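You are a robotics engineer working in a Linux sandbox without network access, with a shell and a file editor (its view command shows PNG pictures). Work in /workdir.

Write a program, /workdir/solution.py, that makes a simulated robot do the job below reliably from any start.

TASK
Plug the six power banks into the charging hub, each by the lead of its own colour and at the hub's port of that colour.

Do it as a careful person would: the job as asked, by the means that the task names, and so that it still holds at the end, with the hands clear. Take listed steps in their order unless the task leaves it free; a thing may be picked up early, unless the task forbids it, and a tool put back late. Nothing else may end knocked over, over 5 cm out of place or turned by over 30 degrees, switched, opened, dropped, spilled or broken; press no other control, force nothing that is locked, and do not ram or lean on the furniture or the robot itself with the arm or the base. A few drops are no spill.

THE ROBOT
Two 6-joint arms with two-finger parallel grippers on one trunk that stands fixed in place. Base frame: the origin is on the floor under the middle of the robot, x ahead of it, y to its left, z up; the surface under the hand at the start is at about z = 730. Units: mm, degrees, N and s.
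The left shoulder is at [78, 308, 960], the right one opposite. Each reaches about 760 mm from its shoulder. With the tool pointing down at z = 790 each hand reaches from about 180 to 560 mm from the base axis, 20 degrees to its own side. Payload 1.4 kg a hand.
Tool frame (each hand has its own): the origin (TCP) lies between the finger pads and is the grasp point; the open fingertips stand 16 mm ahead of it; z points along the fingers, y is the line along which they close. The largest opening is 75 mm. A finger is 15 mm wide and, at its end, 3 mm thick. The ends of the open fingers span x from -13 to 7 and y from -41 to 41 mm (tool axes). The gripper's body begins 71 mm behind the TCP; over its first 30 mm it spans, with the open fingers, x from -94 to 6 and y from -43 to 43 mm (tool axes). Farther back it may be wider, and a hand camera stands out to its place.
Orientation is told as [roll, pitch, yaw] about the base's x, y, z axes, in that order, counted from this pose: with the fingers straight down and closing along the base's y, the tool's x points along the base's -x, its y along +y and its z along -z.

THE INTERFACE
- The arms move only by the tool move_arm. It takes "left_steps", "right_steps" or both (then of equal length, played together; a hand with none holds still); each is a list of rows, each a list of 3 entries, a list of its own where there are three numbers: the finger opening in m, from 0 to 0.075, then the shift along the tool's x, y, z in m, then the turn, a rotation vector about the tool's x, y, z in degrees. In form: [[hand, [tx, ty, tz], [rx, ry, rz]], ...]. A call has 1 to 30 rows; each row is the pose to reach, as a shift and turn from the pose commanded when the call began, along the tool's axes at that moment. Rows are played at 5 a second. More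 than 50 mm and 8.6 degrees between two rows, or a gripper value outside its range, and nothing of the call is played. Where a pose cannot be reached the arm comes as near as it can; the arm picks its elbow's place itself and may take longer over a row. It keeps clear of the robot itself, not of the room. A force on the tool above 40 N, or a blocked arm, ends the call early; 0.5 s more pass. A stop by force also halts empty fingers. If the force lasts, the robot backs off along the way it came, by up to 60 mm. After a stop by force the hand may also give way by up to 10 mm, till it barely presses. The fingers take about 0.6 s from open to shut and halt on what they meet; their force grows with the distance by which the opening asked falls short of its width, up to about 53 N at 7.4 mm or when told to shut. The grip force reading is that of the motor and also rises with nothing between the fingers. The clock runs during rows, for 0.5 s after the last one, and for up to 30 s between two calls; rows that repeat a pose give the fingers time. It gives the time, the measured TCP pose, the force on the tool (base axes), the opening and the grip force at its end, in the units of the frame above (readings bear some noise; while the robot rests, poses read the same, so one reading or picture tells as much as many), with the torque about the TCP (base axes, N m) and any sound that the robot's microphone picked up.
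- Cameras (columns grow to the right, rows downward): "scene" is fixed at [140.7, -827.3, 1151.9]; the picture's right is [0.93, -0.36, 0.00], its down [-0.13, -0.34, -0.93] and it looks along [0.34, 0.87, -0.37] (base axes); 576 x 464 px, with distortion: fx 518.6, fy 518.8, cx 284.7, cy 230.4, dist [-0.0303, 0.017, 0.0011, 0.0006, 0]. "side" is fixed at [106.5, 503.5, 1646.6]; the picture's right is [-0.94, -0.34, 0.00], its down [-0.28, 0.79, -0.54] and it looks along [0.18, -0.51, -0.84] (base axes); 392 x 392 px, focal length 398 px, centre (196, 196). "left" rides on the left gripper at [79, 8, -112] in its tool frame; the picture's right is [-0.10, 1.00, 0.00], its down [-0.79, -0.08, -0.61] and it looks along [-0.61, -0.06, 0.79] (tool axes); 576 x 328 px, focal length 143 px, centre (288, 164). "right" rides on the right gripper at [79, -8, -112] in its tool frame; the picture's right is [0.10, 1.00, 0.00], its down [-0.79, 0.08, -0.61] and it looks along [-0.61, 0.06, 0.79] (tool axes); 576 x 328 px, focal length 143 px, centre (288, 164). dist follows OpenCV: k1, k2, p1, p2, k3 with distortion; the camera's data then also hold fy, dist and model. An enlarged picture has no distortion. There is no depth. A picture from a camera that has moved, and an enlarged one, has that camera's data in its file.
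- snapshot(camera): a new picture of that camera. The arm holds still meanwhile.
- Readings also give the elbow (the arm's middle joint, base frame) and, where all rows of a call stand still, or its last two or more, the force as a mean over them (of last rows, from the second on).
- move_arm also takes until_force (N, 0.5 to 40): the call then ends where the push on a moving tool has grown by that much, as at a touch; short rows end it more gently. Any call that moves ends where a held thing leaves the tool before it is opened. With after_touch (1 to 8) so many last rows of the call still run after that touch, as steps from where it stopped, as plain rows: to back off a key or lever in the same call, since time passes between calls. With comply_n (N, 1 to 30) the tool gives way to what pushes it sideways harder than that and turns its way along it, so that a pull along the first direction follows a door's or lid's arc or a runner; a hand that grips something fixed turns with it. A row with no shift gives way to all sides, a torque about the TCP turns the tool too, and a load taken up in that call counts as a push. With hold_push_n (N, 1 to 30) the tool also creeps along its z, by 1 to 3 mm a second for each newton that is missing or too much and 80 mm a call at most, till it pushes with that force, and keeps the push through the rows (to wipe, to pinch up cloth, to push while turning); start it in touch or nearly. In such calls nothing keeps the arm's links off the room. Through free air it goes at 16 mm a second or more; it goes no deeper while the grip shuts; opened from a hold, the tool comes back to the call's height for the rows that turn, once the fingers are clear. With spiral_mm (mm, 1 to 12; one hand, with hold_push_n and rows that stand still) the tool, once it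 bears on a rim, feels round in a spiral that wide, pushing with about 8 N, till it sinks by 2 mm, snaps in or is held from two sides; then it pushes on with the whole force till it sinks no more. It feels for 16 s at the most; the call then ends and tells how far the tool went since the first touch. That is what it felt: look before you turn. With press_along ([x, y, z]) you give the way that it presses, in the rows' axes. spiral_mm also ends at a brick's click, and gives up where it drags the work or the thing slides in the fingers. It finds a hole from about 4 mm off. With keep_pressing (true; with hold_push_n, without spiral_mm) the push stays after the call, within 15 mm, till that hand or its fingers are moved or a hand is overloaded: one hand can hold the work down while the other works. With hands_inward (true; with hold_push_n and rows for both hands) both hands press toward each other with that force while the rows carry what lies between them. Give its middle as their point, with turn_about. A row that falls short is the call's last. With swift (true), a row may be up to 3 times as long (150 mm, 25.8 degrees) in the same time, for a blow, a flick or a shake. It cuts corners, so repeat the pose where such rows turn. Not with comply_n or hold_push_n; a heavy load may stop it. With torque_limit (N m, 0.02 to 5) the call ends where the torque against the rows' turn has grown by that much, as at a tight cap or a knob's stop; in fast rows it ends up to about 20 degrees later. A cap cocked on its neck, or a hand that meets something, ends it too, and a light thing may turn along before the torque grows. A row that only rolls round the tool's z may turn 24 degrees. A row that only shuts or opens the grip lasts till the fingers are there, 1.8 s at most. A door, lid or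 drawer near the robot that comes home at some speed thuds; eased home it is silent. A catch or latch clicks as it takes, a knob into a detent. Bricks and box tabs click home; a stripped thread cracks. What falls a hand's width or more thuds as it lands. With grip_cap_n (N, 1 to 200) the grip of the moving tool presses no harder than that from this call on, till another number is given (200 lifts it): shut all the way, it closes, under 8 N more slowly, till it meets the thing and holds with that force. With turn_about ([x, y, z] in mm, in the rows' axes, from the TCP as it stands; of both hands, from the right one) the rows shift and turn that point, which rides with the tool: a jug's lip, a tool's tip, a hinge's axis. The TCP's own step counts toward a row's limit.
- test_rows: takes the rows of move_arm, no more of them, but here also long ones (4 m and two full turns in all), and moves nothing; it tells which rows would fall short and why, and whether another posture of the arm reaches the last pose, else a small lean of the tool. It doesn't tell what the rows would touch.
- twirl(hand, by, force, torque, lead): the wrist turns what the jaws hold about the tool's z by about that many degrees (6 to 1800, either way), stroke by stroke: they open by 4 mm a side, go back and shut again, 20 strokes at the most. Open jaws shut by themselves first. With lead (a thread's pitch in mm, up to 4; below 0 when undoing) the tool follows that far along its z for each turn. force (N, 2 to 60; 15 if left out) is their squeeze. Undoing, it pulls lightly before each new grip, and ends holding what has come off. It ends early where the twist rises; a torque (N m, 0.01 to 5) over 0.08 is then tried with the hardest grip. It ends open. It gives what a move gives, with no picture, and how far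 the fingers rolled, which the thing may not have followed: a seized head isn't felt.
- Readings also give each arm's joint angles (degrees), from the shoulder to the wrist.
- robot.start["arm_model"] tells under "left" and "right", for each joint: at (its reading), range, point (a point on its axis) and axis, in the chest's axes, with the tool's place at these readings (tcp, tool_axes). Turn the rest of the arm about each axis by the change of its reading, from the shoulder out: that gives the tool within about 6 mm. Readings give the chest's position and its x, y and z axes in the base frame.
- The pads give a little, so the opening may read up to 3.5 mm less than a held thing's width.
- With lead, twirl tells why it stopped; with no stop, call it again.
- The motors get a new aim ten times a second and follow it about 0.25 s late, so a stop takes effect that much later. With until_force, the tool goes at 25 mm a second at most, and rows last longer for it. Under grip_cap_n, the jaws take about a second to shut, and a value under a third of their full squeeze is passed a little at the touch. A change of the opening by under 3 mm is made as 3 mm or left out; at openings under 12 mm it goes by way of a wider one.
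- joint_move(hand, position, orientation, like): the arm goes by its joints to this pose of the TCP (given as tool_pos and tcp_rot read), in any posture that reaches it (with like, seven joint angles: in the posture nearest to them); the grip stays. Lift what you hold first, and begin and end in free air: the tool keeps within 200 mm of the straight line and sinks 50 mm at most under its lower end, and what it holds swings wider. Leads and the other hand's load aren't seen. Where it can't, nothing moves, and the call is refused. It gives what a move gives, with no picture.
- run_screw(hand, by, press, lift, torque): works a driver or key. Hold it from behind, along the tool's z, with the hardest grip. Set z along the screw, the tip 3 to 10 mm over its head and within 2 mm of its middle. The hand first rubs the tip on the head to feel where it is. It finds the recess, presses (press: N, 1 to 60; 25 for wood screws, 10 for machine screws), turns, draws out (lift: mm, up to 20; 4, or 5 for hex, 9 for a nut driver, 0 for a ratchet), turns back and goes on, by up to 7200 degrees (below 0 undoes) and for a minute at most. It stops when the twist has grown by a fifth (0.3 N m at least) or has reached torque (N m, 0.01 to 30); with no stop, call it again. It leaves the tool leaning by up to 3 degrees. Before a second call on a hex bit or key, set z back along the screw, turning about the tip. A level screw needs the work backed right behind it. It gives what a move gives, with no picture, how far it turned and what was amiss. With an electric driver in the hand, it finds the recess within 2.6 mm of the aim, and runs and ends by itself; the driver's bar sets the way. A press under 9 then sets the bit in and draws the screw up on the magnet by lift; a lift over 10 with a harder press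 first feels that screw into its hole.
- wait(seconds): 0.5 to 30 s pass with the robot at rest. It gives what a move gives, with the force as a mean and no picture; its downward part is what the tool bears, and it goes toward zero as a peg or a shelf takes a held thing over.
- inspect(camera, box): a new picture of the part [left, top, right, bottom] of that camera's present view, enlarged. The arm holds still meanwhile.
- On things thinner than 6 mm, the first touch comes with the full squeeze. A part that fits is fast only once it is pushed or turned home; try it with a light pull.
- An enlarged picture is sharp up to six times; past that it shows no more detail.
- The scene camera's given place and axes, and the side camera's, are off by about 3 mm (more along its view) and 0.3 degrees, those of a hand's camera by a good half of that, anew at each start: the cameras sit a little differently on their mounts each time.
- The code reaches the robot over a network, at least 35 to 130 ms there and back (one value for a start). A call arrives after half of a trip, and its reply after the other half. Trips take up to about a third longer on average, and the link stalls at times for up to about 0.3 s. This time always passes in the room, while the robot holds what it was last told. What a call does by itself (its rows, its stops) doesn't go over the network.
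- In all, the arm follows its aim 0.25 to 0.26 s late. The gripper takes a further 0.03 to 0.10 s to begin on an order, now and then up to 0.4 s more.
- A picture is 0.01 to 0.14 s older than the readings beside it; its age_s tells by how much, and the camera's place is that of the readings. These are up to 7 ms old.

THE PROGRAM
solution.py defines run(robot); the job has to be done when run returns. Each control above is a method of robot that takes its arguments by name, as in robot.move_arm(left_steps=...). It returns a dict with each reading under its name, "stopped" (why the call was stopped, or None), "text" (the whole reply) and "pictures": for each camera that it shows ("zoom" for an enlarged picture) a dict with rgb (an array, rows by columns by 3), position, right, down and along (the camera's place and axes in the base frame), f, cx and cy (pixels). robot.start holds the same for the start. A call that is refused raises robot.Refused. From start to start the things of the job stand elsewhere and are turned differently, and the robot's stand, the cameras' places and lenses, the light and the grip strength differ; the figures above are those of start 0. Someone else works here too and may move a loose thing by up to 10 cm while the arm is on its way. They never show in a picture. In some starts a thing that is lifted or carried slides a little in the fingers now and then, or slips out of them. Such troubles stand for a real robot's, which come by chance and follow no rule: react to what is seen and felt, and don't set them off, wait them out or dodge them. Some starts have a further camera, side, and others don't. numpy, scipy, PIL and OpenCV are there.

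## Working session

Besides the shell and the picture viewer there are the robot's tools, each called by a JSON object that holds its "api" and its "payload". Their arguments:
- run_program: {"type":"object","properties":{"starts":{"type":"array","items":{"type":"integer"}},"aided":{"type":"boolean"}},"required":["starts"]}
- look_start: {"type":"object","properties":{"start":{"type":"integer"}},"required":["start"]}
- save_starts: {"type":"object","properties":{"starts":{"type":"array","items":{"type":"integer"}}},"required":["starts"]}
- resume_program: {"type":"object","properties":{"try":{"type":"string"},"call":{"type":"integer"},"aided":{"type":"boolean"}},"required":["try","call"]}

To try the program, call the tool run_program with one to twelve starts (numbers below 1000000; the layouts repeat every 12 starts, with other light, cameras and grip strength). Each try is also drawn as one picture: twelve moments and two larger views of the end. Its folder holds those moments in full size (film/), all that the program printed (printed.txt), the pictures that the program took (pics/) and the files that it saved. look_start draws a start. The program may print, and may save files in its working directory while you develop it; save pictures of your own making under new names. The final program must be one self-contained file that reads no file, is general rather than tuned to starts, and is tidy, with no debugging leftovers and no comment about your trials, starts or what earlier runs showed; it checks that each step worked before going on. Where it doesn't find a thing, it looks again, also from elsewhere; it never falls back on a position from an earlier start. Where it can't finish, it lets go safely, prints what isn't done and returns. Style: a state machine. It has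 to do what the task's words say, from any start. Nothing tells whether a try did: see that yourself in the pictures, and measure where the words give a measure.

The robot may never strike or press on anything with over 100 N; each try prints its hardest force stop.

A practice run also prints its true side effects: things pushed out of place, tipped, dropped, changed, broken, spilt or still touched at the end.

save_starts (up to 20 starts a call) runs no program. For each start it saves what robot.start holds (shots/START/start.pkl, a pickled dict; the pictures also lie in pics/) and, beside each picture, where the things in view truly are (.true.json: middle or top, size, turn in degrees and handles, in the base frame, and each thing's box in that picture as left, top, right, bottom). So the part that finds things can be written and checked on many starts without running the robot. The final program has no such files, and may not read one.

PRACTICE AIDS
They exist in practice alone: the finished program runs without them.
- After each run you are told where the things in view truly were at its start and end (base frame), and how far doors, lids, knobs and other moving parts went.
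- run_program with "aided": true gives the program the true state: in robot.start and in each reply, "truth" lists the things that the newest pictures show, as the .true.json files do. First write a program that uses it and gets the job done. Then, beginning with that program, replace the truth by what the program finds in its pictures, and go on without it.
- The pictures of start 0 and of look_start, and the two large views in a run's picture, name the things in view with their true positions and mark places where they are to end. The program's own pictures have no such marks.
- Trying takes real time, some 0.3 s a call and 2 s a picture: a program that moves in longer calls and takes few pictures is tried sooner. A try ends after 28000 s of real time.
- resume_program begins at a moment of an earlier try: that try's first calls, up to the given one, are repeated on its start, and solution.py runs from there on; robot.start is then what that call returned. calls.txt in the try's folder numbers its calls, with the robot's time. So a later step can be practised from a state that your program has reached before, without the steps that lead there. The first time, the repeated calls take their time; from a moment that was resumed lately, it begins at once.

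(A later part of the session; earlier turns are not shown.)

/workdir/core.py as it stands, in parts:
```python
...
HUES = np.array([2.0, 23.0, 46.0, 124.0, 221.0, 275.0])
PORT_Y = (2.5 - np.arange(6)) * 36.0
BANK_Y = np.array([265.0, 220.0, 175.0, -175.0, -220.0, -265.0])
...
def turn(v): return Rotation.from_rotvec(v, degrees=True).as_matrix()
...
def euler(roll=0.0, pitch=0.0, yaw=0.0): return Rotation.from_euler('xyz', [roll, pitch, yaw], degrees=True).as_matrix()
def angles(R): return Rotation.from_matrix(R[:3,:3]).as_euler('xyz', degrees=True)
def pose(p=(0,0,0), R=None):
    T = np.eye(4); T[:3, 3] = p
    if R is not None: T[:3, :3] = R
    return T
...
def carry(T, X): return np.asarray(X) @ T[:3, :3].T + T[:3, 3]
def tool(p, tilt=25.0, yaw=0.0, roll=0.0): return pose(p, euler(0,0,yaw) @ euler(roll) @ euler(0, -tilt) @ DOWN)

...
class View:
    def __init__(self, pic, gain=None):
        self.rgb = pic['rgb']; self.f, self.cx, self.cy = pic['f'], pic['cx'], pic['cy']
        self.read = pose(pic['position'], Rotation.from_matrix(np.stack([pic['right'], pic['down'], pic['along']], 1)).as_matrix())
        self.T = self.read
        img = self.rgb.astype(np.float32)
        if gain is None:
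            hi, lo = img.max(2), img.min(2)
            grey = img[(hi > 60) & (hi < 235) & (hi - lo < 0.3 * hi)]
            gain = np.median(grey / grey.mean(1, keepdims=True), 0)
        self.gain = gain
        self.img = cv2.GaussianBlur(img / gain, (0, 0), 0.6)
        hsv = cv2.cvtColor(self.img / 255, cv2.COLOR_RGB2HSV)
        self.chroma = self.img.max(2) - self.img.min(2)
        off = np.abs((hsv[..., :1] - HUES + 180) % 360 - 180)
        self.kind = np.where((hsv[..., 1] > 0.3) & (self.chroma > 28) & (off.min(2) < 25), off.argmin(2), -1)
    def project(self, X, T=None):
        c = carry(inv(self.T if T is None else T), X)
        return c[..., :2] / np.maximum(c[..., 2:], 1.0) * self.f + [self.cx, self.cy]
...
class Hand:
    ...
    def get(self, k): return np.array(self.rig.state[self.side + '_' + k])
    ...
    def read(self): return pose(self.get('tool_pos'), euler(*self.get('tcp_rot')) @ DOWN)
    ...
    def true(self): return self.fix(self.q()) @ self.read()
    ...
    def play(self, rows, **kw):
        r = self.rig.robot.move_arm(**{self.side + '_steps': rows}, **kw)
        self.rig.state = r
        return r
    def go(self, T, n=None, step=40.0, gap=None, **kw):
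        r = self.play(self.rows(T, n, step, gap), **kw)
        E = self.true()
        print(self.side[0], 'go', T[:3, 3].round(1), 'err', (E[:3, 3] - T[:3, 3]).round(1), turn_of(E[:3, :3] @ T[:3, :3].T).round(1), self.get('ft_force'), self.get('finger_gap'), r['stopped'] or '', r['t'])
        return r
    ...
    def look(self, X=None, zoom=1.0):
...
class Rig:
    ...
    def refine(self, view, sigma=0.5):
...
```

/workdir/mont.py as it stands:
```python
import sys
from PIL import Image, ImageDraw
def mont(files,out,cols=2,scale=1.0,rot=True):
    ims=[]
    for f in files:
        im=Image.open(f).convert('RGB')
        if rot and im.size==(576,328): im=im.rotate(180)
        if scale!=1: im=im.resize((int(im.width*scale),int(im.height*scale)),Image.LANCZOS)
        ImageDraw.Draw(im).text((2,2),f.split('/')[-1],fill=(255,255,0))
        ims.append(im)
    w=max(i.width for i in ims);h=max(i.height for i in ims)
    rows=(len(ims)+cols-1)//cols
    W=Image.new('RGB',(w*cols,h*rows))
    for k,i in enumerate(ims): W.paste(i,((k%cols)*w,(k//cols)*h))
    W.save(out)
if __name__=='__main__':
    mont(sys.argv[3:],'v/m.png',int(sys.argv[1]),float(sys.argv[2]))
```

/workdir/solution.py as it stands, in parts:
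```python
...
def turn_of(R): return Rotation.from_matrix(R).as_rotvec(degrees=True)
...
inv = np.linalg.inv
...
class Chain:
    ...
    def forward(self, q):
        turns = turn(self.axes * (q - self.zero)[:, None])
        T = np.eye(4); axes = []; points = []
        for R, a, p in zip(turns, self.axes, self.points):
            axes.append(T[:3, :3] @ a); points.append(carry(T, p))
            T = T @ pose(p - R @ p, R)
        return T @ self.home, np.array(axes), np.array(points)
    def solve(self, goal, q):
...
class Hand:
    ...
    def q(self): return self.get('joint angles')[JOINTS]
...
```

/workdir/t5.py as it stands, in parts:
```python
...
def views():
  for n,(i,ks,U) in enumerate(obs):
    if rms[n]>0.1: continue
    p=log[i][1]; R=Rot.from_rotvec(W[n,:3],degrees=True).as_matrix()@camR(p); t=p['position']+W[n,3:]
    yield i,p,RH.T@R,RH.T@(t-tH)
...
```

View /workdir/v/m.png

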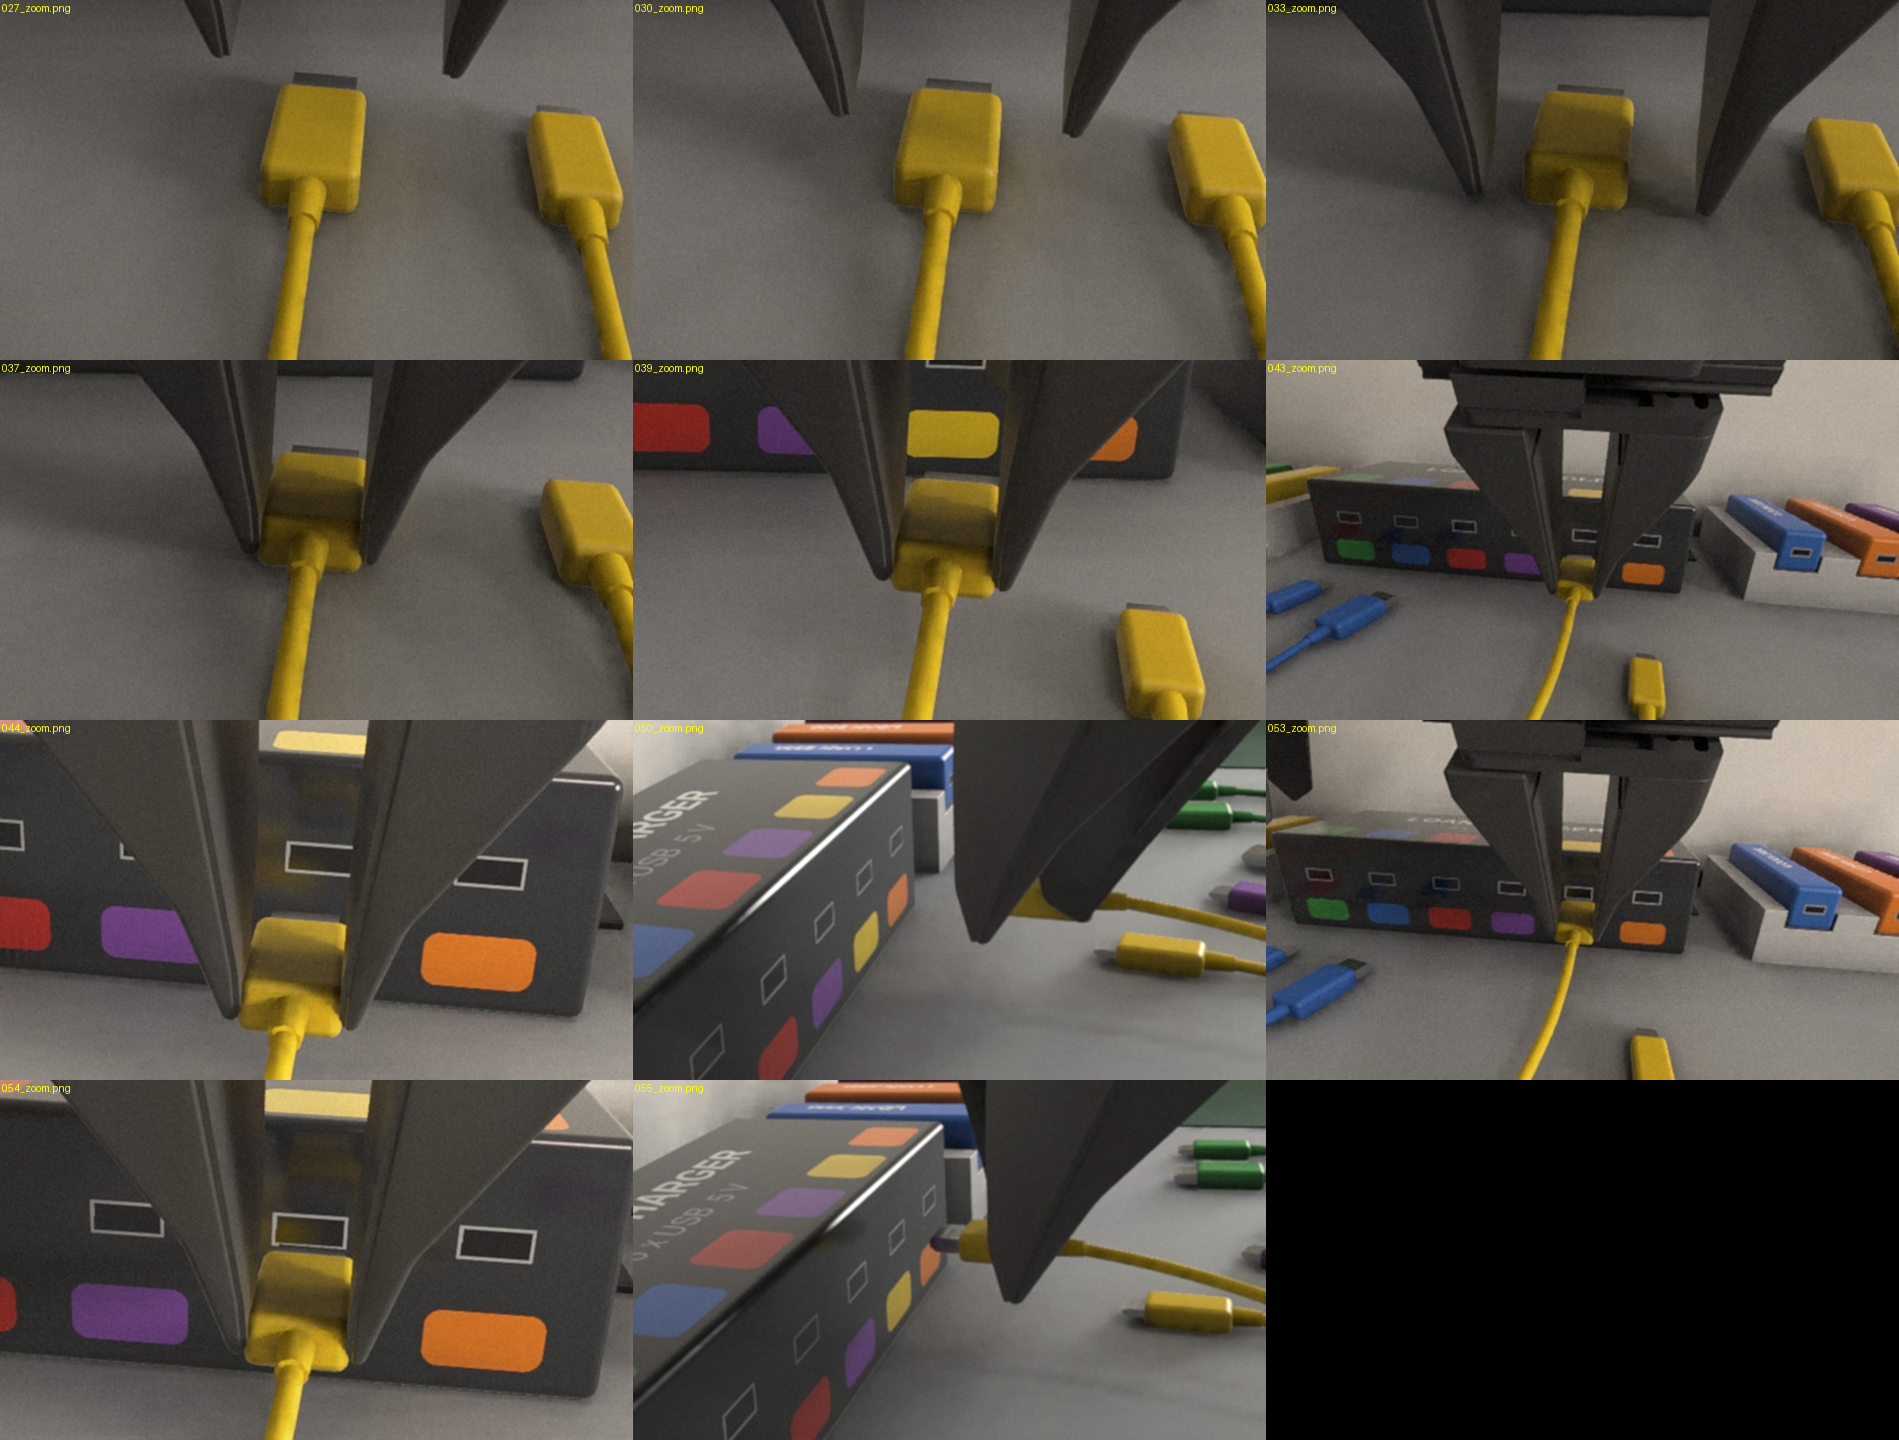

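```bash
cd /workdir; cat > mkres.py <<'EOF'
import pickle,base64,sys,zlib
S=pickle.load(open('shots/0/start.pkl','rb'))
st=pickle.load(open('runs/007_start0/st.pkl','rb'))
S['pictures']={k:S['pictures'][k] for k in('left','right')}
for p in S['pictures'].values(): p['rgb']=p['rgb'][::6,::6].copy()
blob=base64.b64encode(zlib.compress(pickle.dumps((S,st)))).decode()
print(open('core.py').read())
print(f'''
BLOB="{blob}"
def resume(robot):
    import base64,zlib
    np.set_printoptions(suppress=True,linewidth=170)
    S,(held,station,dqr,dql,colours)=pickle.loads(zlib.decompress(base64.b64decode(BLOB)))
    now=robot.start; robot.start=S
    rig=Rig(robot); rig.station=station; rig.colours=colours
    rig.hands['right'].dq=dqr; rig.hands['left'].dq=dql; rig.hands['right'].gap=0
    rig.state=robot.wait(seconds=0.5)
    return rig,held
def show(h,held,r):
    P=h.true()@held
    print('tip',carry(P,[25,0,0]).round(1),angles(P).round(1),'F',h.get('ft_force'),h.get('wrist_torque'),h.get('finger_gap'),r['t'],r['stopped'],{{k:v for k,v in r.items() if not k.startswith(('left_','right_','chest','right joints')) and k not in('text','pictures','t','stopped','truth')}})
''')
EOF
python3 mkres.py > solution.py; cat >> solution.py <<'EOF'
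def run(robot):
    rig,held=resume(robot); h=rig.hands['right']; l=rig.hands['left']
    show(h,held,rig.state)
    ax=list(held[:3,0])
    r=h.play([[0,[0,0,0],[0,0,0]]]*10,hold_push_n=15,press_along=ax,spiral_mm=4)
    print(r['text'][-700:]); show(h,held,r); h.look([-10,-54,32],6)
    r=h.play([[0,[0,0,0],[0,0,0]]]*10,hold_push_n=25,press_along=ax)
    show(h,held,r); h.look([-10,-54,32],6); rig.refine(h.look([0,-54,30],2.2)); show(h,held,r)
    l.go(pose([25,0,0])@l.true(),gap=0)
    l.look([-10,-54,32],6)
    r=h.play([[0.024,[0,0,0],[0,0,0]]]*3); show(h,held,r);h.look([-10,-54,32],6)
    h.gap=24
    h.go(pose([-25,0,40])@h.true()); h.look([-10,-54,32],6);l.look([-10,-54,32],6)
EOF
```

```text
(no output)
```

{"api": "resume_program", "payload": {"try": "007_start0", "call": 49}}

```text
start 0: the program ran to its end; ended at 74 s after 13 calls; force stops 0; side effects: none; picture: runs/008_start0/film.png
truly, at the start (base frame, mm): orange lead middle [355.0, 100.0, 732.0]; orange large plug middle [474.0, 134.0, 734.0], turned -64.0 degrees; orange small plug middle [455.0, 173.0, 734.0], turned -64.0 degrees; red lead middle [349.0, 65.0, 732.0]; red large plug middle [472.0, 85.0, 734.0], turned -91.0 degrees; red small plug middle [471.0, 41.0, 734.0], turned -91.0 degrees; blue lead middle [361.0, 6.0, 732.0]; blue large plug middle [473.0, -48.0, 734.0], turned -105.0 degrees; blue small plug middle [484.0, -5.0, 734.0], turned -105.0 degrees; yellow lead middle [329.0, -140.0, 732.0]; yellow large plug middle [453.0, -140.0, 734.0], turned -100.0 degrees; yellow small plug middle [445.0, -183.0, 734.0], turned -100.0 degrees; purple lead middle [292.0, -216.0, 732.0]; purple large plug middle [400.0, -277.0, 734.0], turned -109.0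 degrees; purple small plug middle [414.0, -236.0, 734.0], turned -109.0 degrees; green lead middle [317.0, -361.0, 732.0]
truly, at the end (base frame, mm): orange lead middle [355.0, 100.0, 732.0]; orange large plug middle [474.0, 134.0, 734.0], turned -64.0 degrees; orange small plug middle [455.0, 173.0, 734.0], turned -64.0 degrees; red lead middle [349.0, 65.0, 732.0]; red large plug middle [472.0, 85.0, 734.0], turned -91.0 degrees; red small plug middle [471.0, 41.0, 734.0], turned -91.0 degrees; blue lead middle [361.0, 6.0, 732.0]; blue large plug middle [473.0, -48.0, 734.0], turned -105.0 degrees; blue small plug middle [484.0, -5.0, 734.0], turned -105.0 degrees; yellow lead middle [378.0, -138.0, 737.0]; yellow large plug middle [512.0, -155.0, 762.0], turned -88.0 degrees; yellow small plug middle [464.0, -201.0, 734.0], turned -98.0 degrees; purple lead middle [292.0, -216.0, 732.0]; purple large plug middle [400.0, -277.0, 734.0], turned -109.0 degrees; purple small plug middle [414.0, -236.0, 734.0], turned -109.0 degrees; green lead middle [317.0, -361.0, 732.0]
tip [ -7.9 -53.7  32.4] [ 0.1 -0.  -0. ] F [-2.8 -0.3  0.6] [ 0.04 -0.03  0.01] 14.7 46.1 None {}
t_finger_gap: 75.0
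left_finger_force: 0.0
left_joint angles: [32.8, 48.2, 0.0, 78.4, 21.3, 75.7, -26.1]
left_elbow: [241.9, 182.0, 1136.0]
right_tool_pos: [505.3, -153.8, 780.5]
right_tcp_rot: [-0.2, -18.5, 4.4]
right_ft_force: [-9.2, -2.2, 4.7]
right_mean force: [-11.23, -1.74, 5.2]
right_wrist_torque: [0.0, -0.03, 0.01]
right_finger_gap: 14.7
right_finger_force: 52.4
right_joint angles: [18.6, 46.8, 0.0, 84.9, 30.3, 94.7, 13.5]
right_elbow: [260.9, -232.1, 1141.0]
right joints allow a turn about the tool's z of: [100.0, -80.0]
the right tool went since the first touch: [4.7, -0.4, 0.1]
chest position: [-0.2, 0.1, 960.0]
chest axes: [[1.0, 0.0, 0.0003], [0.0, 1.0, 0.0], [-0.0003, 0.0, 1.0]]
tip [ 11.  -51.8  25. ] [-2.6 13.4  1.1] F [-9.2 -2.2  4.7] [ 0.   -0.03  0.01] 14.7 65.2 None {'the right tool went since the first touch': [4.7, -0.4, 0.1]}
tip [ 14.1 -52.1  22.6] [-5.2 24.1  0.5] F [-22.4  -4.    8.9] [ 0.02 -0.06 -0.08] 14.7 68.1 None {}
refine 6 med 0.02 moved [-7.37 -1.63  0.97] dq [-1.17 -0.43  4.81 -0.58  1.81  3.18]
tip [  6.1 -53.2  22.9] [-4.6 25.4  1.1] F [-22.4  -4.    8.9] [ 0.02 -0.06 -0.08] 14.7 68.1 None {}
l go [-4.2 89.2 89.1] err [-2.1 -2.1  1.7] [-0.1 -0.2 -0.2] [-2.5  0.5 -0.1] 0.0  69.8
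tip [ 10.8 -54.1  23.2] [-4.3 24.7  1.9] F [-17.7  -2.6   9.6] [ 0.06 -0.22  0.01] 24.4 71.5 None {}
r go [-42.1 -52.7  91.2] err [ 14.8  -0.3 -41.9] [ 1.3 -5.7 -0.6] [-0.5  0.9 -0.5] 23.7 stopped in row 2 (right hand): the arm was blocked (hand on something outside); the commanded pose is now the measured one 73.2
```

```bash
cd /workdir; d=$(ls -d runs/* | tail -1); python3 mont.py 3 1.1 $(ls $d/pics/*zoom.png | tail -7 | sed -n '1,2p;4,7p'); cat $d/printed.txt | cut -c1-400
```

```text
tip [ -7.9 -53.7  32.4] [ 0.1 -0.  -0. ] F [-2.8 -0.3  0.6] [ 0.04 -0.03  0.01] 14.7 46.1 None {}
t_finger_gap: 75.0
left_finger_force: 0.0
left_joint angles: [32.8, 48.2, 0.0, 78.4, 21.3, 75.7, -26.1]
left_elbow: [241.9, 182.0, 1136.0]
right_tool_pos: [505.3, -153.8, 780.5]
right_tcp_rot: [-0.2, -18.5, 4.4]
right_ft_force: [-9.2, -2.2, 4.7]
right_mean force: [-11.23, -1.74, 5.2]
right_wrist_torque: [0.0, -0.03, 0.01]
right_finger_gap: 14.7
right_finger_force: 52.4
right_joint angles: [18.6, 46.8, 0.0, 84.9, 30.3, 94.7, 13.5]
right_elbow: [260.9, -232.1, 1141.0]
right joints allow a turn about the tool's z of: [100.0, -80.0]
the right tool went since the first touch: [4.7, -0.4, 0.1]
chest position: [-0.2, 0.1, 960.0]
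chest axes: [[1.0, 0.0, 0.0003], [0.0, 1.0, 0.0], [-0.0003, 0.0, 1.0]]
tip [ 11.  -51.8  25. ] [-2.6 13.4  1.1] F [-9.2 -2.2  4.7] [ 0.   -0.03  0.01] 14.7 65.2 None {'the right tool went since the first touch': [4.7, -0.4, 0.1]}
tip [ 14.1 -52.1  22.6] [-5.2 24.1  0.5] F [-22.4  -4.    8.9] [ 0.02 -0.06 -0.08] 14.7 68.1 None {}
refine 6 med 0.02 moved [-7.37 -1.63  0.97] dq [-1.17 -0.43  4.81 -0.58  1.81  3.18]
tip [  6.1 -53.2  22.9] [-4.6 25.4  1.1] F [-22.4  -4.    8.9] [ 0.02 -0.06 -0.08] 14.7 68.1 None {}
l go [-4.2 89.2 89.1] err [-2.1 -2.1  1.7] [-0.1 -0.2 -0.2] [-2.5  0.5 -0.1] 0.0  69.8
tip [ 10.8 -54.1  23.2] [-4.3 24.7  1.9] F [-17.7  -2.6   9.6] [ 0.06 -0.22  0.01] 24.4 71.5 None {}
r go [-42.1 -52.7  91.2] err [ 14.8  -0.3 -41.9] [ 1.3 -5.7 -0.6] [-0.5  0.9 -0.5] 23.7 stopped in row 2 (right hand): the arm was blocked (hand on something outside); the commanded pose is now the measured one 73.2
```

View /workdir/v/m.png

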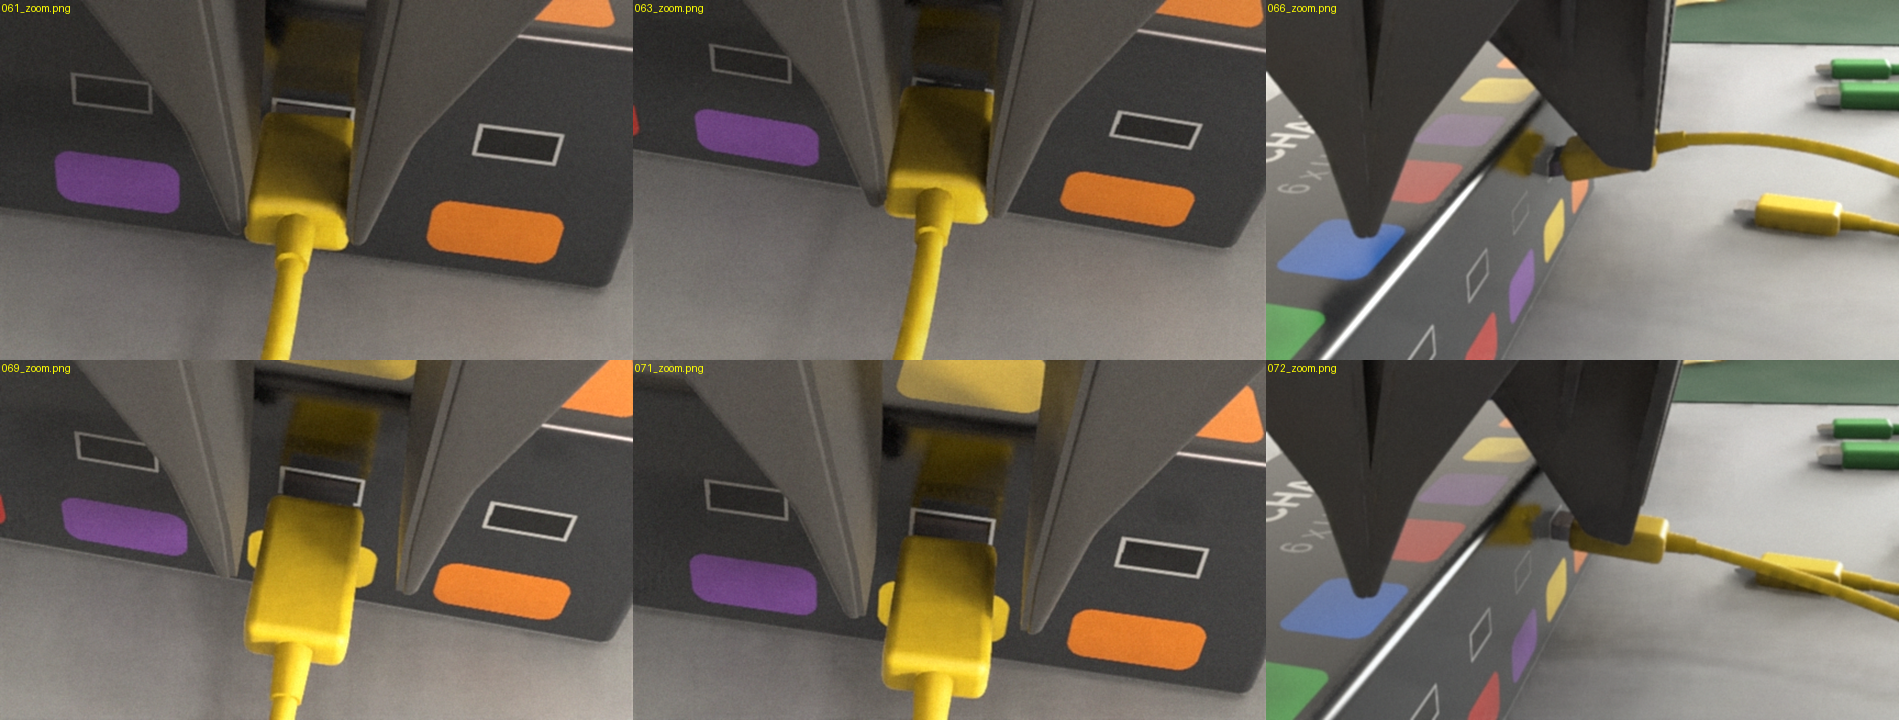

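```bash
cd /workdir; python3 mkres.py > solution.py; cat >> solution.py <<'EOF'
def torques(h,F=None,M=None):
    T,ax,pt=h.chain.forward(h.q())
    if F is None:
        k='mean force' if h.side+'_mean force' in h.rig.state else 'ft_force'
        F=h.get(k); M=h.get('wrist_torque')
    return np.cross(ax,T[:3,3]-pt)@F/1000+ax@M
def run(robot):
    rig,held=resume(robot); h=rig.hands['right']; l=rig.hands['left']
    K=np.radians(np.array([80,80,80,15,15,15.]))
    cmd=h.q()-torques(h)/K
    Tc=h.chain.forward(cmd)[0]
    data=[]
    def to(qc,**kw):
        nonlocal Tc,cmd
        D=inv(Tc)@h.chain.forward(qc)[0]; d,rv=D[:3,3],turn_of(D[:3,:3])
        n=3
        rows=[[h.gap/1000,list(d*min(k,n)/n/1000),list(rv*min(k,n)/n)] for k in range(1,n+4)]
        r=h.play(rows,**kw); Tc=Tc@D; cmd=qc
        show(h,held,r); print('    ',(cmd-h.q()).round(1),torques(h).round(2))
        data.append((cmd-h.q(),torques(h)))
        return r
    slack=cmd-h.q()
    P=lambda x:pose([x-25,-54,32])@inv(held)
    def qs(x): return h.chain.solve(rig.station@P(x),h.q()+h.dq)[0]-h.dq
    for x in (-4,0,3):
        to(qs(x)+slack)
    h.look([-10,-54,32],6)
    for F in (2,4,6,8,11,14,18,22,26):
        x=carry(h.true()@held,[25,0,0])[0]
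        T,ax,pt=h.chain.forward(h.q()+h.dq); P0=rig.station@h.true()@held
        tip=carry(P0,[25,0,0])
        r=to(qs(x)+slack+np.cross(ax,tip-pt)@(rig.station[:3,0]*F)/1000/K)
        if F in(8,14,26): h.look([-10,-54,32],6)
        if r['stopped']: break
    pickle.dump(data,open('k.pkl','wb'))
    A=np.array([d[0] for d in data[2:]]);B=np.array([d[1] for d in data[2:]])
    print('K',[round(-np.degrees(np.polyfit(A[:,j],B[:,j],1)[0]),1) for j in range(6)])
    if not r['stopped']: to(qs(11))
    rig.refine(h.look([0,-54,30],2.2)); show(h,held,r)
    l.go(pose([25,0,0])@l.true(),gap=0)
    l.look([-10,-54,32],6)
EOF
```

```text
(no output)
```

{"api": "resume_program", "payload": {"try": "007_start0", "call": 49}}

```text
start 0: the program ran to its end; ended at 68 s after 17 calls; force stops 0; side effects: loan yellow large is still touched; picture: runs/009_start0/film.png
truly, at the start (base frame, mm): orange lead middle [355.0, 100.0, 732.0]; orange large plug middle [474.0, 134.0, 734.0], turned -64.0 degrees; orange small plug middle [455.0, 173.0, 734.0], turned -64.0 degrees; red lead middle [349.0, 65.0, 732.0]; red large plug middle [472.0, 85.0, 734.0], turned -91.0 degrees; red small plug middle [471.0, 41.0, 734.0], turned -91.0 degrees; blue lead middle [361.0, 6.0, 732.0]; blue large plug middle [473.0, -48.0, 734.0], turned -105.0 degrees; blue small plug middle [484.0, -5.0, 734.0], turned -105.0 degrees; yellow lead middle [329.0, -140.0, 732.0]; yellow large plug middle [453.0, -140.0, 734.0], turned -100.0 degrees; yellow small plug middle [445.0, -183.0, 734.0], turned -100.0 degrees; purple lead middle [292.0, -216.0, 732.0]; purple large plug middle [400.0, -277.0, 734.0], turned -109.0 degrees; purple small plug middle [414.0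, -236.0, 734.0], turned -109.0 degrees; green lead middle [317.0, -361.0, 732.0]
truly, at the end (base frame, mm): orange lead middle [355.0, 100.0, 732.0]; orange large plug middle [474.0, 134.0, 734.0], turned -64.0 degrees; orange small plug middle [455.0, 173.0, 734.0], turned -64.0 degrees; red lead middle [349.0, 65.0, 732.0]; red large plug middle [472.0, 85.0, 734.0], turned -91.0 degrees; red small plug middle [471.0, 41.0, 734.0], turned -91.0 degrees; blue lead middle [361.0, 6.0, 732.0]; blue large plug middle [473.0, -48.0, 734.0], turned -105.0 degrees; blue small plug middle [484.0, -5.0, 734.0], turned -105.0 degrees; yellow lead middle [374.0, -139.0, 740.0]; yellow large plug middle [509.0, -155.0, 765.0], turned -90.0 degrees; yellow small plug middle [460.0, -195.0, 734.0], turned -91.0 degrees; purple lead middle [292.0, -216.0, 732.0]; purple large plug middle [400.0, -277.0, 734.0], turned -109.0 degrees; purple small plug middle [414.0, -236.0, 734.0], turned -109.0 degrees; green lead middle [317.0, -361.0, 732.0]
 [ 0.1  0.  -0.1] F [-1.8 -0.5 -0.1] [ 0.01 -0.01 -0.04] 14.7 48.0 None {}
     [ 0.2 -0.2 -0.9 -1.8 -0.3  0. ] [-0.03  0.27  0.91  0.55  0.02  0.01]
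tip [ -1.  -54.6  31.4] [ 0.1  0.  -0.2] F [-3.  -0.3  1.1] [-0.03 -0.03 -0.05] 14.7 49.9 None {}
     [ 0.2 -0.1 -0.9 -1.7 -0.3  0.1] [0.06 0.23 0.8  0.49 0.03 0.01]
tip [  1.7 -54.5  31.4] [ 0.1  0.  -0.2] F [-2.5 -0.5 -0.1] [ 0.02 -0.02  0.  ] 14.7 51.9 None {}
     [ 0.1 -0.1 -0.8 -1.6 -0.3  0. ] [ 0.08  0.25  0.93  0.57 -0.03 -0.02]
tip [  4.2 -54.3  32.5] [ 0.1 -0.1 -0.1] F [-2.7 -0.3 -1.4] [-0.04  0.02 -0.01] 14.7 53.9 None {}
     [ 0.1 -0.7 -0.7 -3.7  0.1  0.3] [ 0.35  0.65  1.12  0.63 -0.1  -0.01]
tip [  5.4 -54.3  32.8] [ 0.1 -0.1  0. ] F [-4.6  0.1 -0.8] [-0.03  0.02 -0.03] 14.7 55.8 None {}
     [-0.2 -0.7 -1.5 -5.5  0.6  0.2] [ 0.61  1.03  1.92  1.1  -0.19  0.02]
tip [  6.4 -54.1  32.9] [0.1 0.2 0. ] F [-5.9 -0.9 -1.3] [-0.01  0.08 -0.02] 14.7 57.7 None {}
     [-0.3 -1.1 -1.7 -7.8  1.1  0.3] [ 0.93  1.38  2.26  1.28 -0.35  0.04]
tip [  8.  -53.9  33.4] [ 0.2  0.3 -0. ] F [-7.5 -0.6 -1.7] [-0.01  0.12 -0.01] 14.7 59.5 None {}
     [-0.5 -1.4 -2.1 -9.7  1.7  0.2] [ 0.96  1.98  3.06  1.71 -0.37  0.02]
tip [  9.5 -53.8  33.6] [0.1 0.6 0. ] F [-8.9 -0.8 -0.7] [-0.03  0.07 -0.01] 14.7 61.6 None {}
     [ -0.8  -1.9  -2.6 -12.9   2.3   0.3] [ 1.5   1.98  3.85  2.26 -0.52  0.03]
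tip [ 11.5 -53.8  34. ] [0.5 0.5 0.3] F [-13.4  -1.4  -0.3] [-0.01  0.09 -0.03] 14.7 63.4 None {}
     [ -0.9  -2.2  -3.6 -15.4   3.5   0.4] [ 1.58  2.92  5.54  3.23 -0.57  0.02]
tip [  4.8 -52.9  32. ] [0.4 2.5 0.7] F [-0.8  0.2 -0.5] [-0.02  0.06  0.02] 14.7 66.0 stopped in row 6 (right hand): the arm was blocked; the commanded pose is now the measured one {'stops so far': 1, 'stopped in row 6 (right hand)': 'the arm was blocked; the commanded pose is now the measured one'}
     [ -1.5  -2.6  -4.4 -21.3   4.8   0.2] [ 2.16  3.38  6.94  4.14 -0.77 -0.03]
K [np.float64(70.0), np.float64(73.0), np.float64(93.7), np.float64(11.0), np.float64(8.1), np.float64(-6.4)]
refine 8 med 0.1 moved [-0.24 -0.87 -0.09] dq [-1.26  0.49  3.04 -0.43  2.19  3.36]
tip [  4.5 -53.5  31.6] [0.6 3.  1. ] F [-0.8  0.2 -0.5] [-0.02  0.06  0.02] 14.7 66.0 stopped in row 6 (right hand): the arm was blocked; the commanded pose is now the measured one {'stops so far': 1, 'stopped in row 6 (right hand)': 'the arm was blocked; the commanded pose is now the measured one'}
l go [-3.8 89.5 89.3] err [-0.3 -2.6  5.2] [-0.3 -0.8  0.2] [-1.3  0.3  1.3] 0.0  67.6
```

```bash
cd /workdir; d=$(ls -d runs/* | tail -1); python3 mont.py 3 1.0 $(ls $d/pics/*zoom.png | tail -6)
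```

```text
(no output)
```

View /workdir/v/m.png

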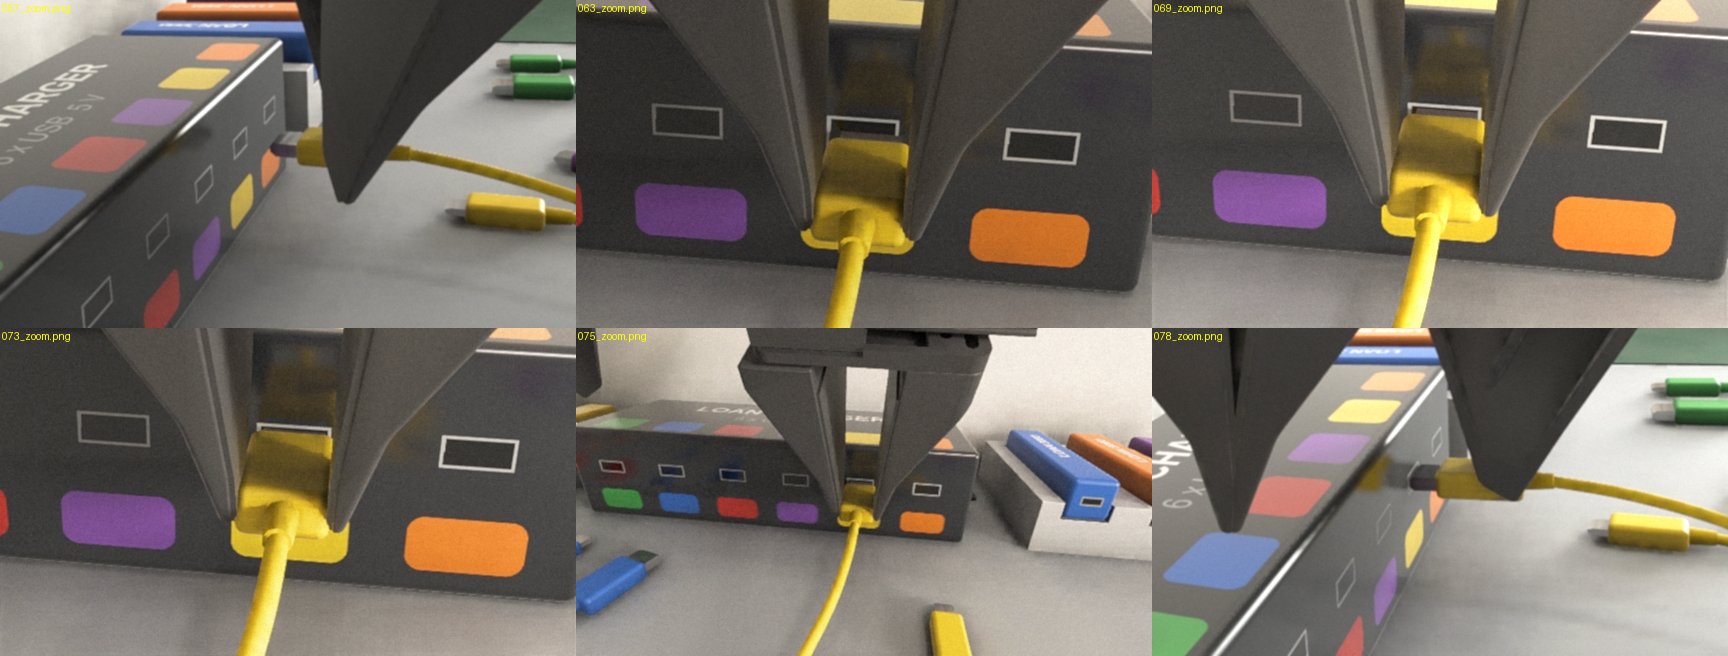

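```bash
cd /workdir
cat > fitlib.py <<'EOF'
def rounded_box(lo, hi, r):
    """Points on the corners of a box with rounded edges."""
    lo, hi = np.array(lo, float), np.array(hi, float)
    r = np.minimum(r, (hi - lo) / 2)
    a = np.radians([0, 22.5, 45, 67.5, 90])
    ball = np.array([[np.cos(u) * np.cos(v), np.sin(u) * np.cos(v), np.sin(v)] for u in a for v in a])
    if (r == 0).any():
        ball = np.zeros((5, 3)); ball[:, r > 0] = np.stack([np.cos(a), np.sin(a)], 1)
    signs = np.array(np.meshgrid(*[[-1, 1]] * 3)).reshape(3, -1).T
    return np.unique(((lo + hi) / 2 + signs[:, None] * ((hi - lo) / 2 - r + ball * r)).reshape(-1, 3).round(3), axis=0)

def tint(view, colour):
    """How strongly each pixel shows that colour."""
    if colour not in view.tints:
        if colour is None: view.tints[colour] = view.img.min(2)
        else:
            off = np.abs((view.hue - HUES[colour] + 180) % 360 - 180)
            half = (11, 11, 12, 35, 25, 25)[colour]
            view.tints[colour] = (np.maximum(view.chroma - 0.0 * view.img.max(2), 0) * np.clip((half - off) / 6 + 0.5, 0, 1)).astype(np.float32)
    return view.tints[colour]

def outline(view, T, solid, spacing=1.5):
    """Points along the silhouette of a convex solid: in its own frame, in the picture, and outward normals."""
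    c = carry(inv(view.T) @ T, solid)
    if c[:, 2].min() < 25: return None
    uv = c[:, :2] / c[:, 2:] * view.f + [view.cx, view.cy]
    h, w = view.kind.shape
    if uv[:, 0].max() < 0 or uv[:, 1].max() < 0 or uv[:, 0].min() > w or uv[:, 1].min() > h: return None
    k = cv2.convexHull(uv.astype(np.float32), returnPoints=False)[:, 0]
    k = np.r_[k, k[0]]
    run = np.r_[0, np.cumsum(np.linalg.norm(np.diff(uv[k], axis=0), axis=1))]
    step = max(spacing * view.f / c[:, 2].mean(), 2.0)
    s = np.arange(step / 2, run[-1], step)
    if len(s) < 4: return None
    i = np.searchsorted(run, s) - 1
    t = ((s - run[i]) / (run[i + 1] - run[i]))[:, None]
    a, b = k[i], k[i + 1]
    t = t / c[b, 2:] / (t / c[b, 2:] + (1 - t) / c[a, 2:])
    X = solid[a] + t * (solid[b] - solid[a])
    d = uv[b] - uv[a]
    n = np.stack([d[:, 1], -d[:, 0]], 1) / np.linalg.norm(d, axis=1, keepdims=True)
    return X, view.project(carry(T, X)), n, view.f / (c[a, 2] + t[:, 0] * (c[b, 2] - c[a, 2]))

def find_edges(view, part, T, reach):
    """Measures the part's outline in the picture, within reach mm of where it should be."""
    got = outline(view, T, part['solid'])
    if got is None: return None
    X, uv, n, scale = got
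    keep = part['keep'](X) if 'keep' in part else np.ones(len(X), bool)
    span = int(max(2, np.ceil(reach * scale.mean())))
    side = int(np.clip(round(0.5 * scale.mean()), 2, 3))
    s = np.arange(-span - side - 1, span + side + 2)
    h, w = view.kind.shape
    keep &= (uv > 5).all(1) & (uv < [w - 6, h - 6]).all(1)
    if not keep.any(): return None
    X, uv, n, scale = X[keep], uv[keep], n[keep], scale[keep]
    along = np.stack([-n[:, 1], n[:, 0]], 1)
    P = (uv[:, None] + s[:, None] * n[:, None] * part.get('sign', 1))
    img = tint(view, part['colour'])
    prof = sum(cv2.remap(img, (P + o * along[:, None]).astype(np.float32), None, cv2.INTER_LINEAR, borderMode=cv2.BORDER_REPLICATE) for o in (-1, 0, 1)) / 3
    m = len(s); mid = np.arange(side + 1, m - side - 1)
    if part['colour'] is None:
        far = max(2, int(round(1.1 * scale.mean())))
        g = prof
        low = np.maximum(prof[:, np.clip(mid - far, 0, m - 1)], prof[:, np.clip(mid + far, 0, m - 1)])
        g = cv2.GaussianBlur(prof, (0, 1), max(0.6, 0.25 * scale.mean()))
        good = g[:, mid] - low > 5 + 0.08 * low
    else:
        g = np.zeros_like(prof); g[:, 1:-1] = prof[:, :-2] - prof[:, 2:]
        inner, outer = prof[:, mid - side], prof[:, mid + side]
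        good = (inner - outer > 14) & (outer < 0.55 * inner)
    good &= (g[:, mid] >= g[:, mid - 1]) & (g[:, mid] > g[:, mid + 1])
    j = mid[np.where(good, np.abs(s[mid]), 1e3).argmin(1)]
    r = np.arange(len(X)); ok = good.any(1)
    a, b, c = g[r, j - 1], g[r, j], g[r, j + 1]
    off = (s[j] + np.clip(0.5 * (a - c) / np.minimum(a - 2 * b + c, -1e-3), -0.6, 0.6)) * part.get('sign', 1)
    return dict(view=view, part=part, X=X[ok], n=n[ok], at=(uv + off[:, None] * n)[ok], scale=scale[ok], tried=len(X))

def misfit(edges, T):
    return np.concatenate([((e['view'].project(carry(T, e['X'])) - e['at']) * e['n']).sum(1) for e in edges])

def fit(views, parts, place, sigma, reaches=(4, 3, 2, 1, 0.7), x=None):
    """Finds the numbers x (about 0, within sigma) for which the parts at place(x) match the pictures."""
    sigma = np.asarray(sigma, float); x = np.zeros(len(sigma)) if x is None else x
    for reach in reaches:
        T = place(x)
        edges = [e for v in views for p in parts if (e := find_edges(v, p, T, reach)) and len(e['X'])]
        if not edges: return x, [], np.zeros(0)
        scale = np.concatenate([e['scale'] for e in edges])
        r0 = misfit(edges, T)
        J = np.stack([(misfit(edges, place(x + d * 0.02 * sigma)) - r0) / 0.02 for d in np.eye(len(x))], 1)
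        dx = np.zeros(len(x))
        for soft in (0.6, 0.4, 0.25, 0.25):
            r = r0 + J @ dx
            w = 1 / (1 + (r / np.maximum(soft * reach * scale, 0.4)) ** 2) ** 2 / 0.8 ** 2
            dx = np.linalg.solve((J.T * w) @ J + np.eye(len(x)), -(J.T * w) @ r0 - x / sigma)
        x = x + dx * sigma
    return x, edges, r0 + J @ dx

def draw(view, T, parts, edges, scale=2):
    im = cv2.resize(view.rgb, None, fx=scale, fy=scale, interpolation=cv2.INTER_CUBIC)
    P = lambda u: tuple(int(round(v)) for v in (u + 0.5) * scale - 0.5)
    for p in parts:
        got = outline(view, T, p['solid'], 0.5)
        if got:
            for u in got[1]: cv2.circle(im, P(u), 0, (255, 255, 255), -1)
    for e in edges:
        if e['view'] is view:
            for u, r in zip(e['at'], misfit([e], T)): cv2.circle(im, P(u), 2, (0, 255, 255) if abs(r) < 0.8 else (255, 0, 255), -1)
    return im[::-1, ::-1]
EOF
sed -i 's/        self.chroma = self.img.max(2) - self.img.min(2)/        self.chroma = self.img.max(2) - self.img.min(2); self.hue = hsv[..., 0]; self.tints = {}/' core.py
cat > t7.py <<'EOF'
exec(open('core.py').read()); exec(open('fitlib.py').read())
import t5, json
from PIL import Image
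np.set_printoptions(suppress=True,linewidth=170,precision=2)
V=[]
for i,p,R,t in t5.views():
    v=View(p); v.T=pose(t+[0,0,3],R); V.append(v)
def fitdims(V,mk,d0,place=lambda d:np.eye(4),it=(2,1.5,1,1,.7,.7)):
    d=np.array(d0,float)
    for reach in it:
        E=[]
        for v in V:
            for k,p in enumerate(mk(d)):
                e=find_edges(v,p,place(d),reach)
                if e and len(e['X']): E.append((k,e))
        def f(d):
            P=mk(d); out=[]
            for k,e in E:
                uv=e['view'].project(carry(place(d),P[k]['solid']))
                out.append(((uv@e['n'].T).max(0)-(e['at']*e['n']).sum(1))/e['scale'])
            return np.concatenate(out)
        s=least_squares(f,d,loss='cauchy',f_scale=0.15*reach,diff_step=None,x_scale=1.0,max_nfev=15,jac=lambda d:np.stack([(f(d+0.05*u)-f(d))/0.05 for u in np.eye(len(d))],1)); d=s.x
    print(d,len(s.fun),np.median(abs(s.fun)).round(3)); return d
order=[3,4,0,5,2,1]
if __name__=='__main__':
    print('front label w h z r'); fitdims(V,lambda d:[dict(solid=rounded_box([0,y-d[0]/2,d[2]-d[1]/2],[0,y+d[0]/2,d[2]+d[1]/2],d[3]),colour=c) for y,c in zip(PORT_Y,order)],[24.5,13.5,11,3.5])
    print('top label w l x z r'); fitdims(V,lambda d:[dict(solid=rounded_box([d[2]-d[1]/2,y-d[0]/2,d[3]],[d[2]+d[1]/2,y+d[0]/2,d[3]],d[4]),colour=c) for y,c in zip(PORT_Y,order)],[24.5,18,14.6,53.9,3.5])
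    print('rim w h z x'); fitdims(V,lambda d:[dict(solid=rounded_box([d[3],y-d[0]/2,d[2]-d[1]/2],[d[3],y+d[0]/2,d[2]+d[1]/2],0.2),colour=None) for y in PORT_Y],[14.2,7,32,0])
    bo=[0,3,2,4,1,5]
    print('bank port w h z x'); fitdims(V,lambda d:[dict(solid=rounded_box([d[3],y-d[0]/2,d[2]-d[1]/2],[d[3],y+d[0]/2,d[2]+d[1]/2],0.2),colour=c,sign=-1) for y,c in zip(BANK_Y,bo)],[11.5,5.5,32,0])
    print('bank w z0 z1 x0 x1 r'); fitdims(V,lambda d:[dict(solid=rounded_box([d[3],y-d[0]/2,d[1]],[d[4],y+d[0]/2,d[2]],d[5]),colour=c,keep=lambda X:(X[:,2]>33)|(X[:,0]<1.5)) for y,c in zip(BANK_Y,bo)],[22.5,21,44,0,92,2.5],it=(4,3,2,1,1,.7))
    for n,c,xy,yaw,dims in (('large',4,[-60,52.5],-15,[28,16,9]),('small',4,[-47.6,94.8],-15,[24,12,8]),('large',2,[-79.8,-39.8],-10,[28,16,9]),('small',0,[-61,141.2],-1,[24,12,8])):
        print(n,'L W H r x y z yaw'); fitdims(V,lambda d:[dict(solid=rounded_box(-d[:3]/2,d[:3]/2,d[3]),colour=c)],dims+[1.5]+xy+[dims[2]/2,yaw],lambda d:pose(d[4:7],euler(yaw=d[7])),it=(3,2,1,1,.7))
EOF
time python3 t7.py
```

```text
front label w h z r
[24.55 13.46 10.84  4.31] 6448 0.09
top label w l x z r
[24.5  19.26 15.03 53.88  4.29] 6636 0.085
rim w h z x
[13.8   6.58 32.05 -0.05] 2984 0.07
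bank port w h z x
[11.26  5.64 32.13 -0.05] 1096 0.117
bank w z0 z1 x0 x1 r
[24.41 20.15 43.48  0.23 94.33  3.33] 5774 0.278
large L W H r x y z yaw
[ 25.62  15.78   8.69   2.17 -57.84  52.48   3.54 -14.77] 1341 0.162
small L W H r x y z yaw
[ 23.65  12.28   7.77   2.2  -45.4   94.67   2.91 -14.89] 1142 0.131
large L W H r x y z yaw
[ 25.76  16.18   8.8    2.35 -77.65 -39.63   3.77  -8.26] 1160 0.161
small L W H r x y z yaw
[ 23.95  12.54   8.03   2.58 -58.85 141.49   3.04  -0.56] 958 0.137
real	0m18.182s
user	0m23.162s
sys	0m0.480s
```

```bash
cd /workdir; cat > t8.py <<'EOF'
from t7 import *
for v in V: v.T=pose([0,0,0.95])@v.T
bo=[0,3,2,4,1,5]
def station():
    P=[]
    for y,c in zip(PORT_Y,order):
        P.append(dict(solid=rounded_box([0,y-12.27,5.06],[0,y+12.27,18.52],4.3),colour=c))
        P.append(dict(solid=rounded_box([5.4,y-12.25,54.85],[24.65,y+12.25,54.85],4.3),colour=c))
        P.append(dict(solid=rounded_box([0,y-6.9,29.7],[0,y+6.9,36.3],0.2),colour=None))
    for y,c in zip(BANK_Y,bo):
        P.append(dict(solid=rounded_box([0,y-5.65,30.2],[0,y+5.65,35.8],0.2),colour=c,sign=-1))
        P.append(dict(solid=rounded_box([0,y-11.5,21.5],[94,y+11.5,44.5],2.5),colour=c,keep=lambda X:(X[:,2]>34)|(X[:,0]<1.5)))
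    return P
if __name__=='__main__':
    log=pickle.load(open('runs/007_start0/log.pkl','rb'))
    P=station(); ims=[]; VV=[]
    for i in (8,10,11,12,13,17,18,20,21):
        L=log[i]; v=View(L['pic']); v.T=pose([0,0,0.95])@L['T']
        t0=time.time()
        c=v.T[:3,3]
        place=lambda x:pose(x[:3])@pose(c,turn(x[3:]))@pose(-c)
        x,E,r=fit([v],P,place,[3,3,3,.7,.7,.7])
        print(i,x,len(r),np.median(abs(r)) if len(r) else 0,time.time()-t0)
        v.T=inv(place(x))@v.T; VV.append(v)
        if i in(8,17,20,21): ims.append(draw(v,np.eye(4),P,E))
    Image.fromarray(np.vstack([np.hstack(ims[:2]),np.hstack(ims[2:])])).save('v/m.png')
EOF
python3 t8.py
```

```text
8 [0. 0. 0. 0. 0. 0.] 0 0 0.0007691383361816406
10 [ 0.64 -0.76  2.    0.08  0.54  0.18] 497 0.2289148662939311 0.10889077186584473
11 [0. 0. 0. 0. 0. 0.] 0 0 0.0011658668518066406
12 [-2.59  1.01  3.24 -0.04  0.63 -0.51] 539 0.2200293138380111 0.10534811019897461
13 [0. 0. 0. 0. 0. 0.] 0 0 0.0007240772247314453
17 [-0.72 -0.78  3.16 -0.32  0.98 -0.2 ] 426 0.27019569490165934 0.08951139450073242
18 [ 0.31  0.58  1.06 -0.07  0.3  -0.11] 697 0.1895913012678 0.10839462280273438
20 [-0.92 -0.9   3.24 -0.26  0.99 -0.21] 407 0.27955109599249245 0.09243607521057129Traceback (most recent call last):
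  File "/workdir/t8.py", line 18, in <module>
    L=log[i]; v=View(L['pic']); v.T=pose([0,0,0.95])@L['T']
      ~~~^^^
IndexError: list index out of range
```

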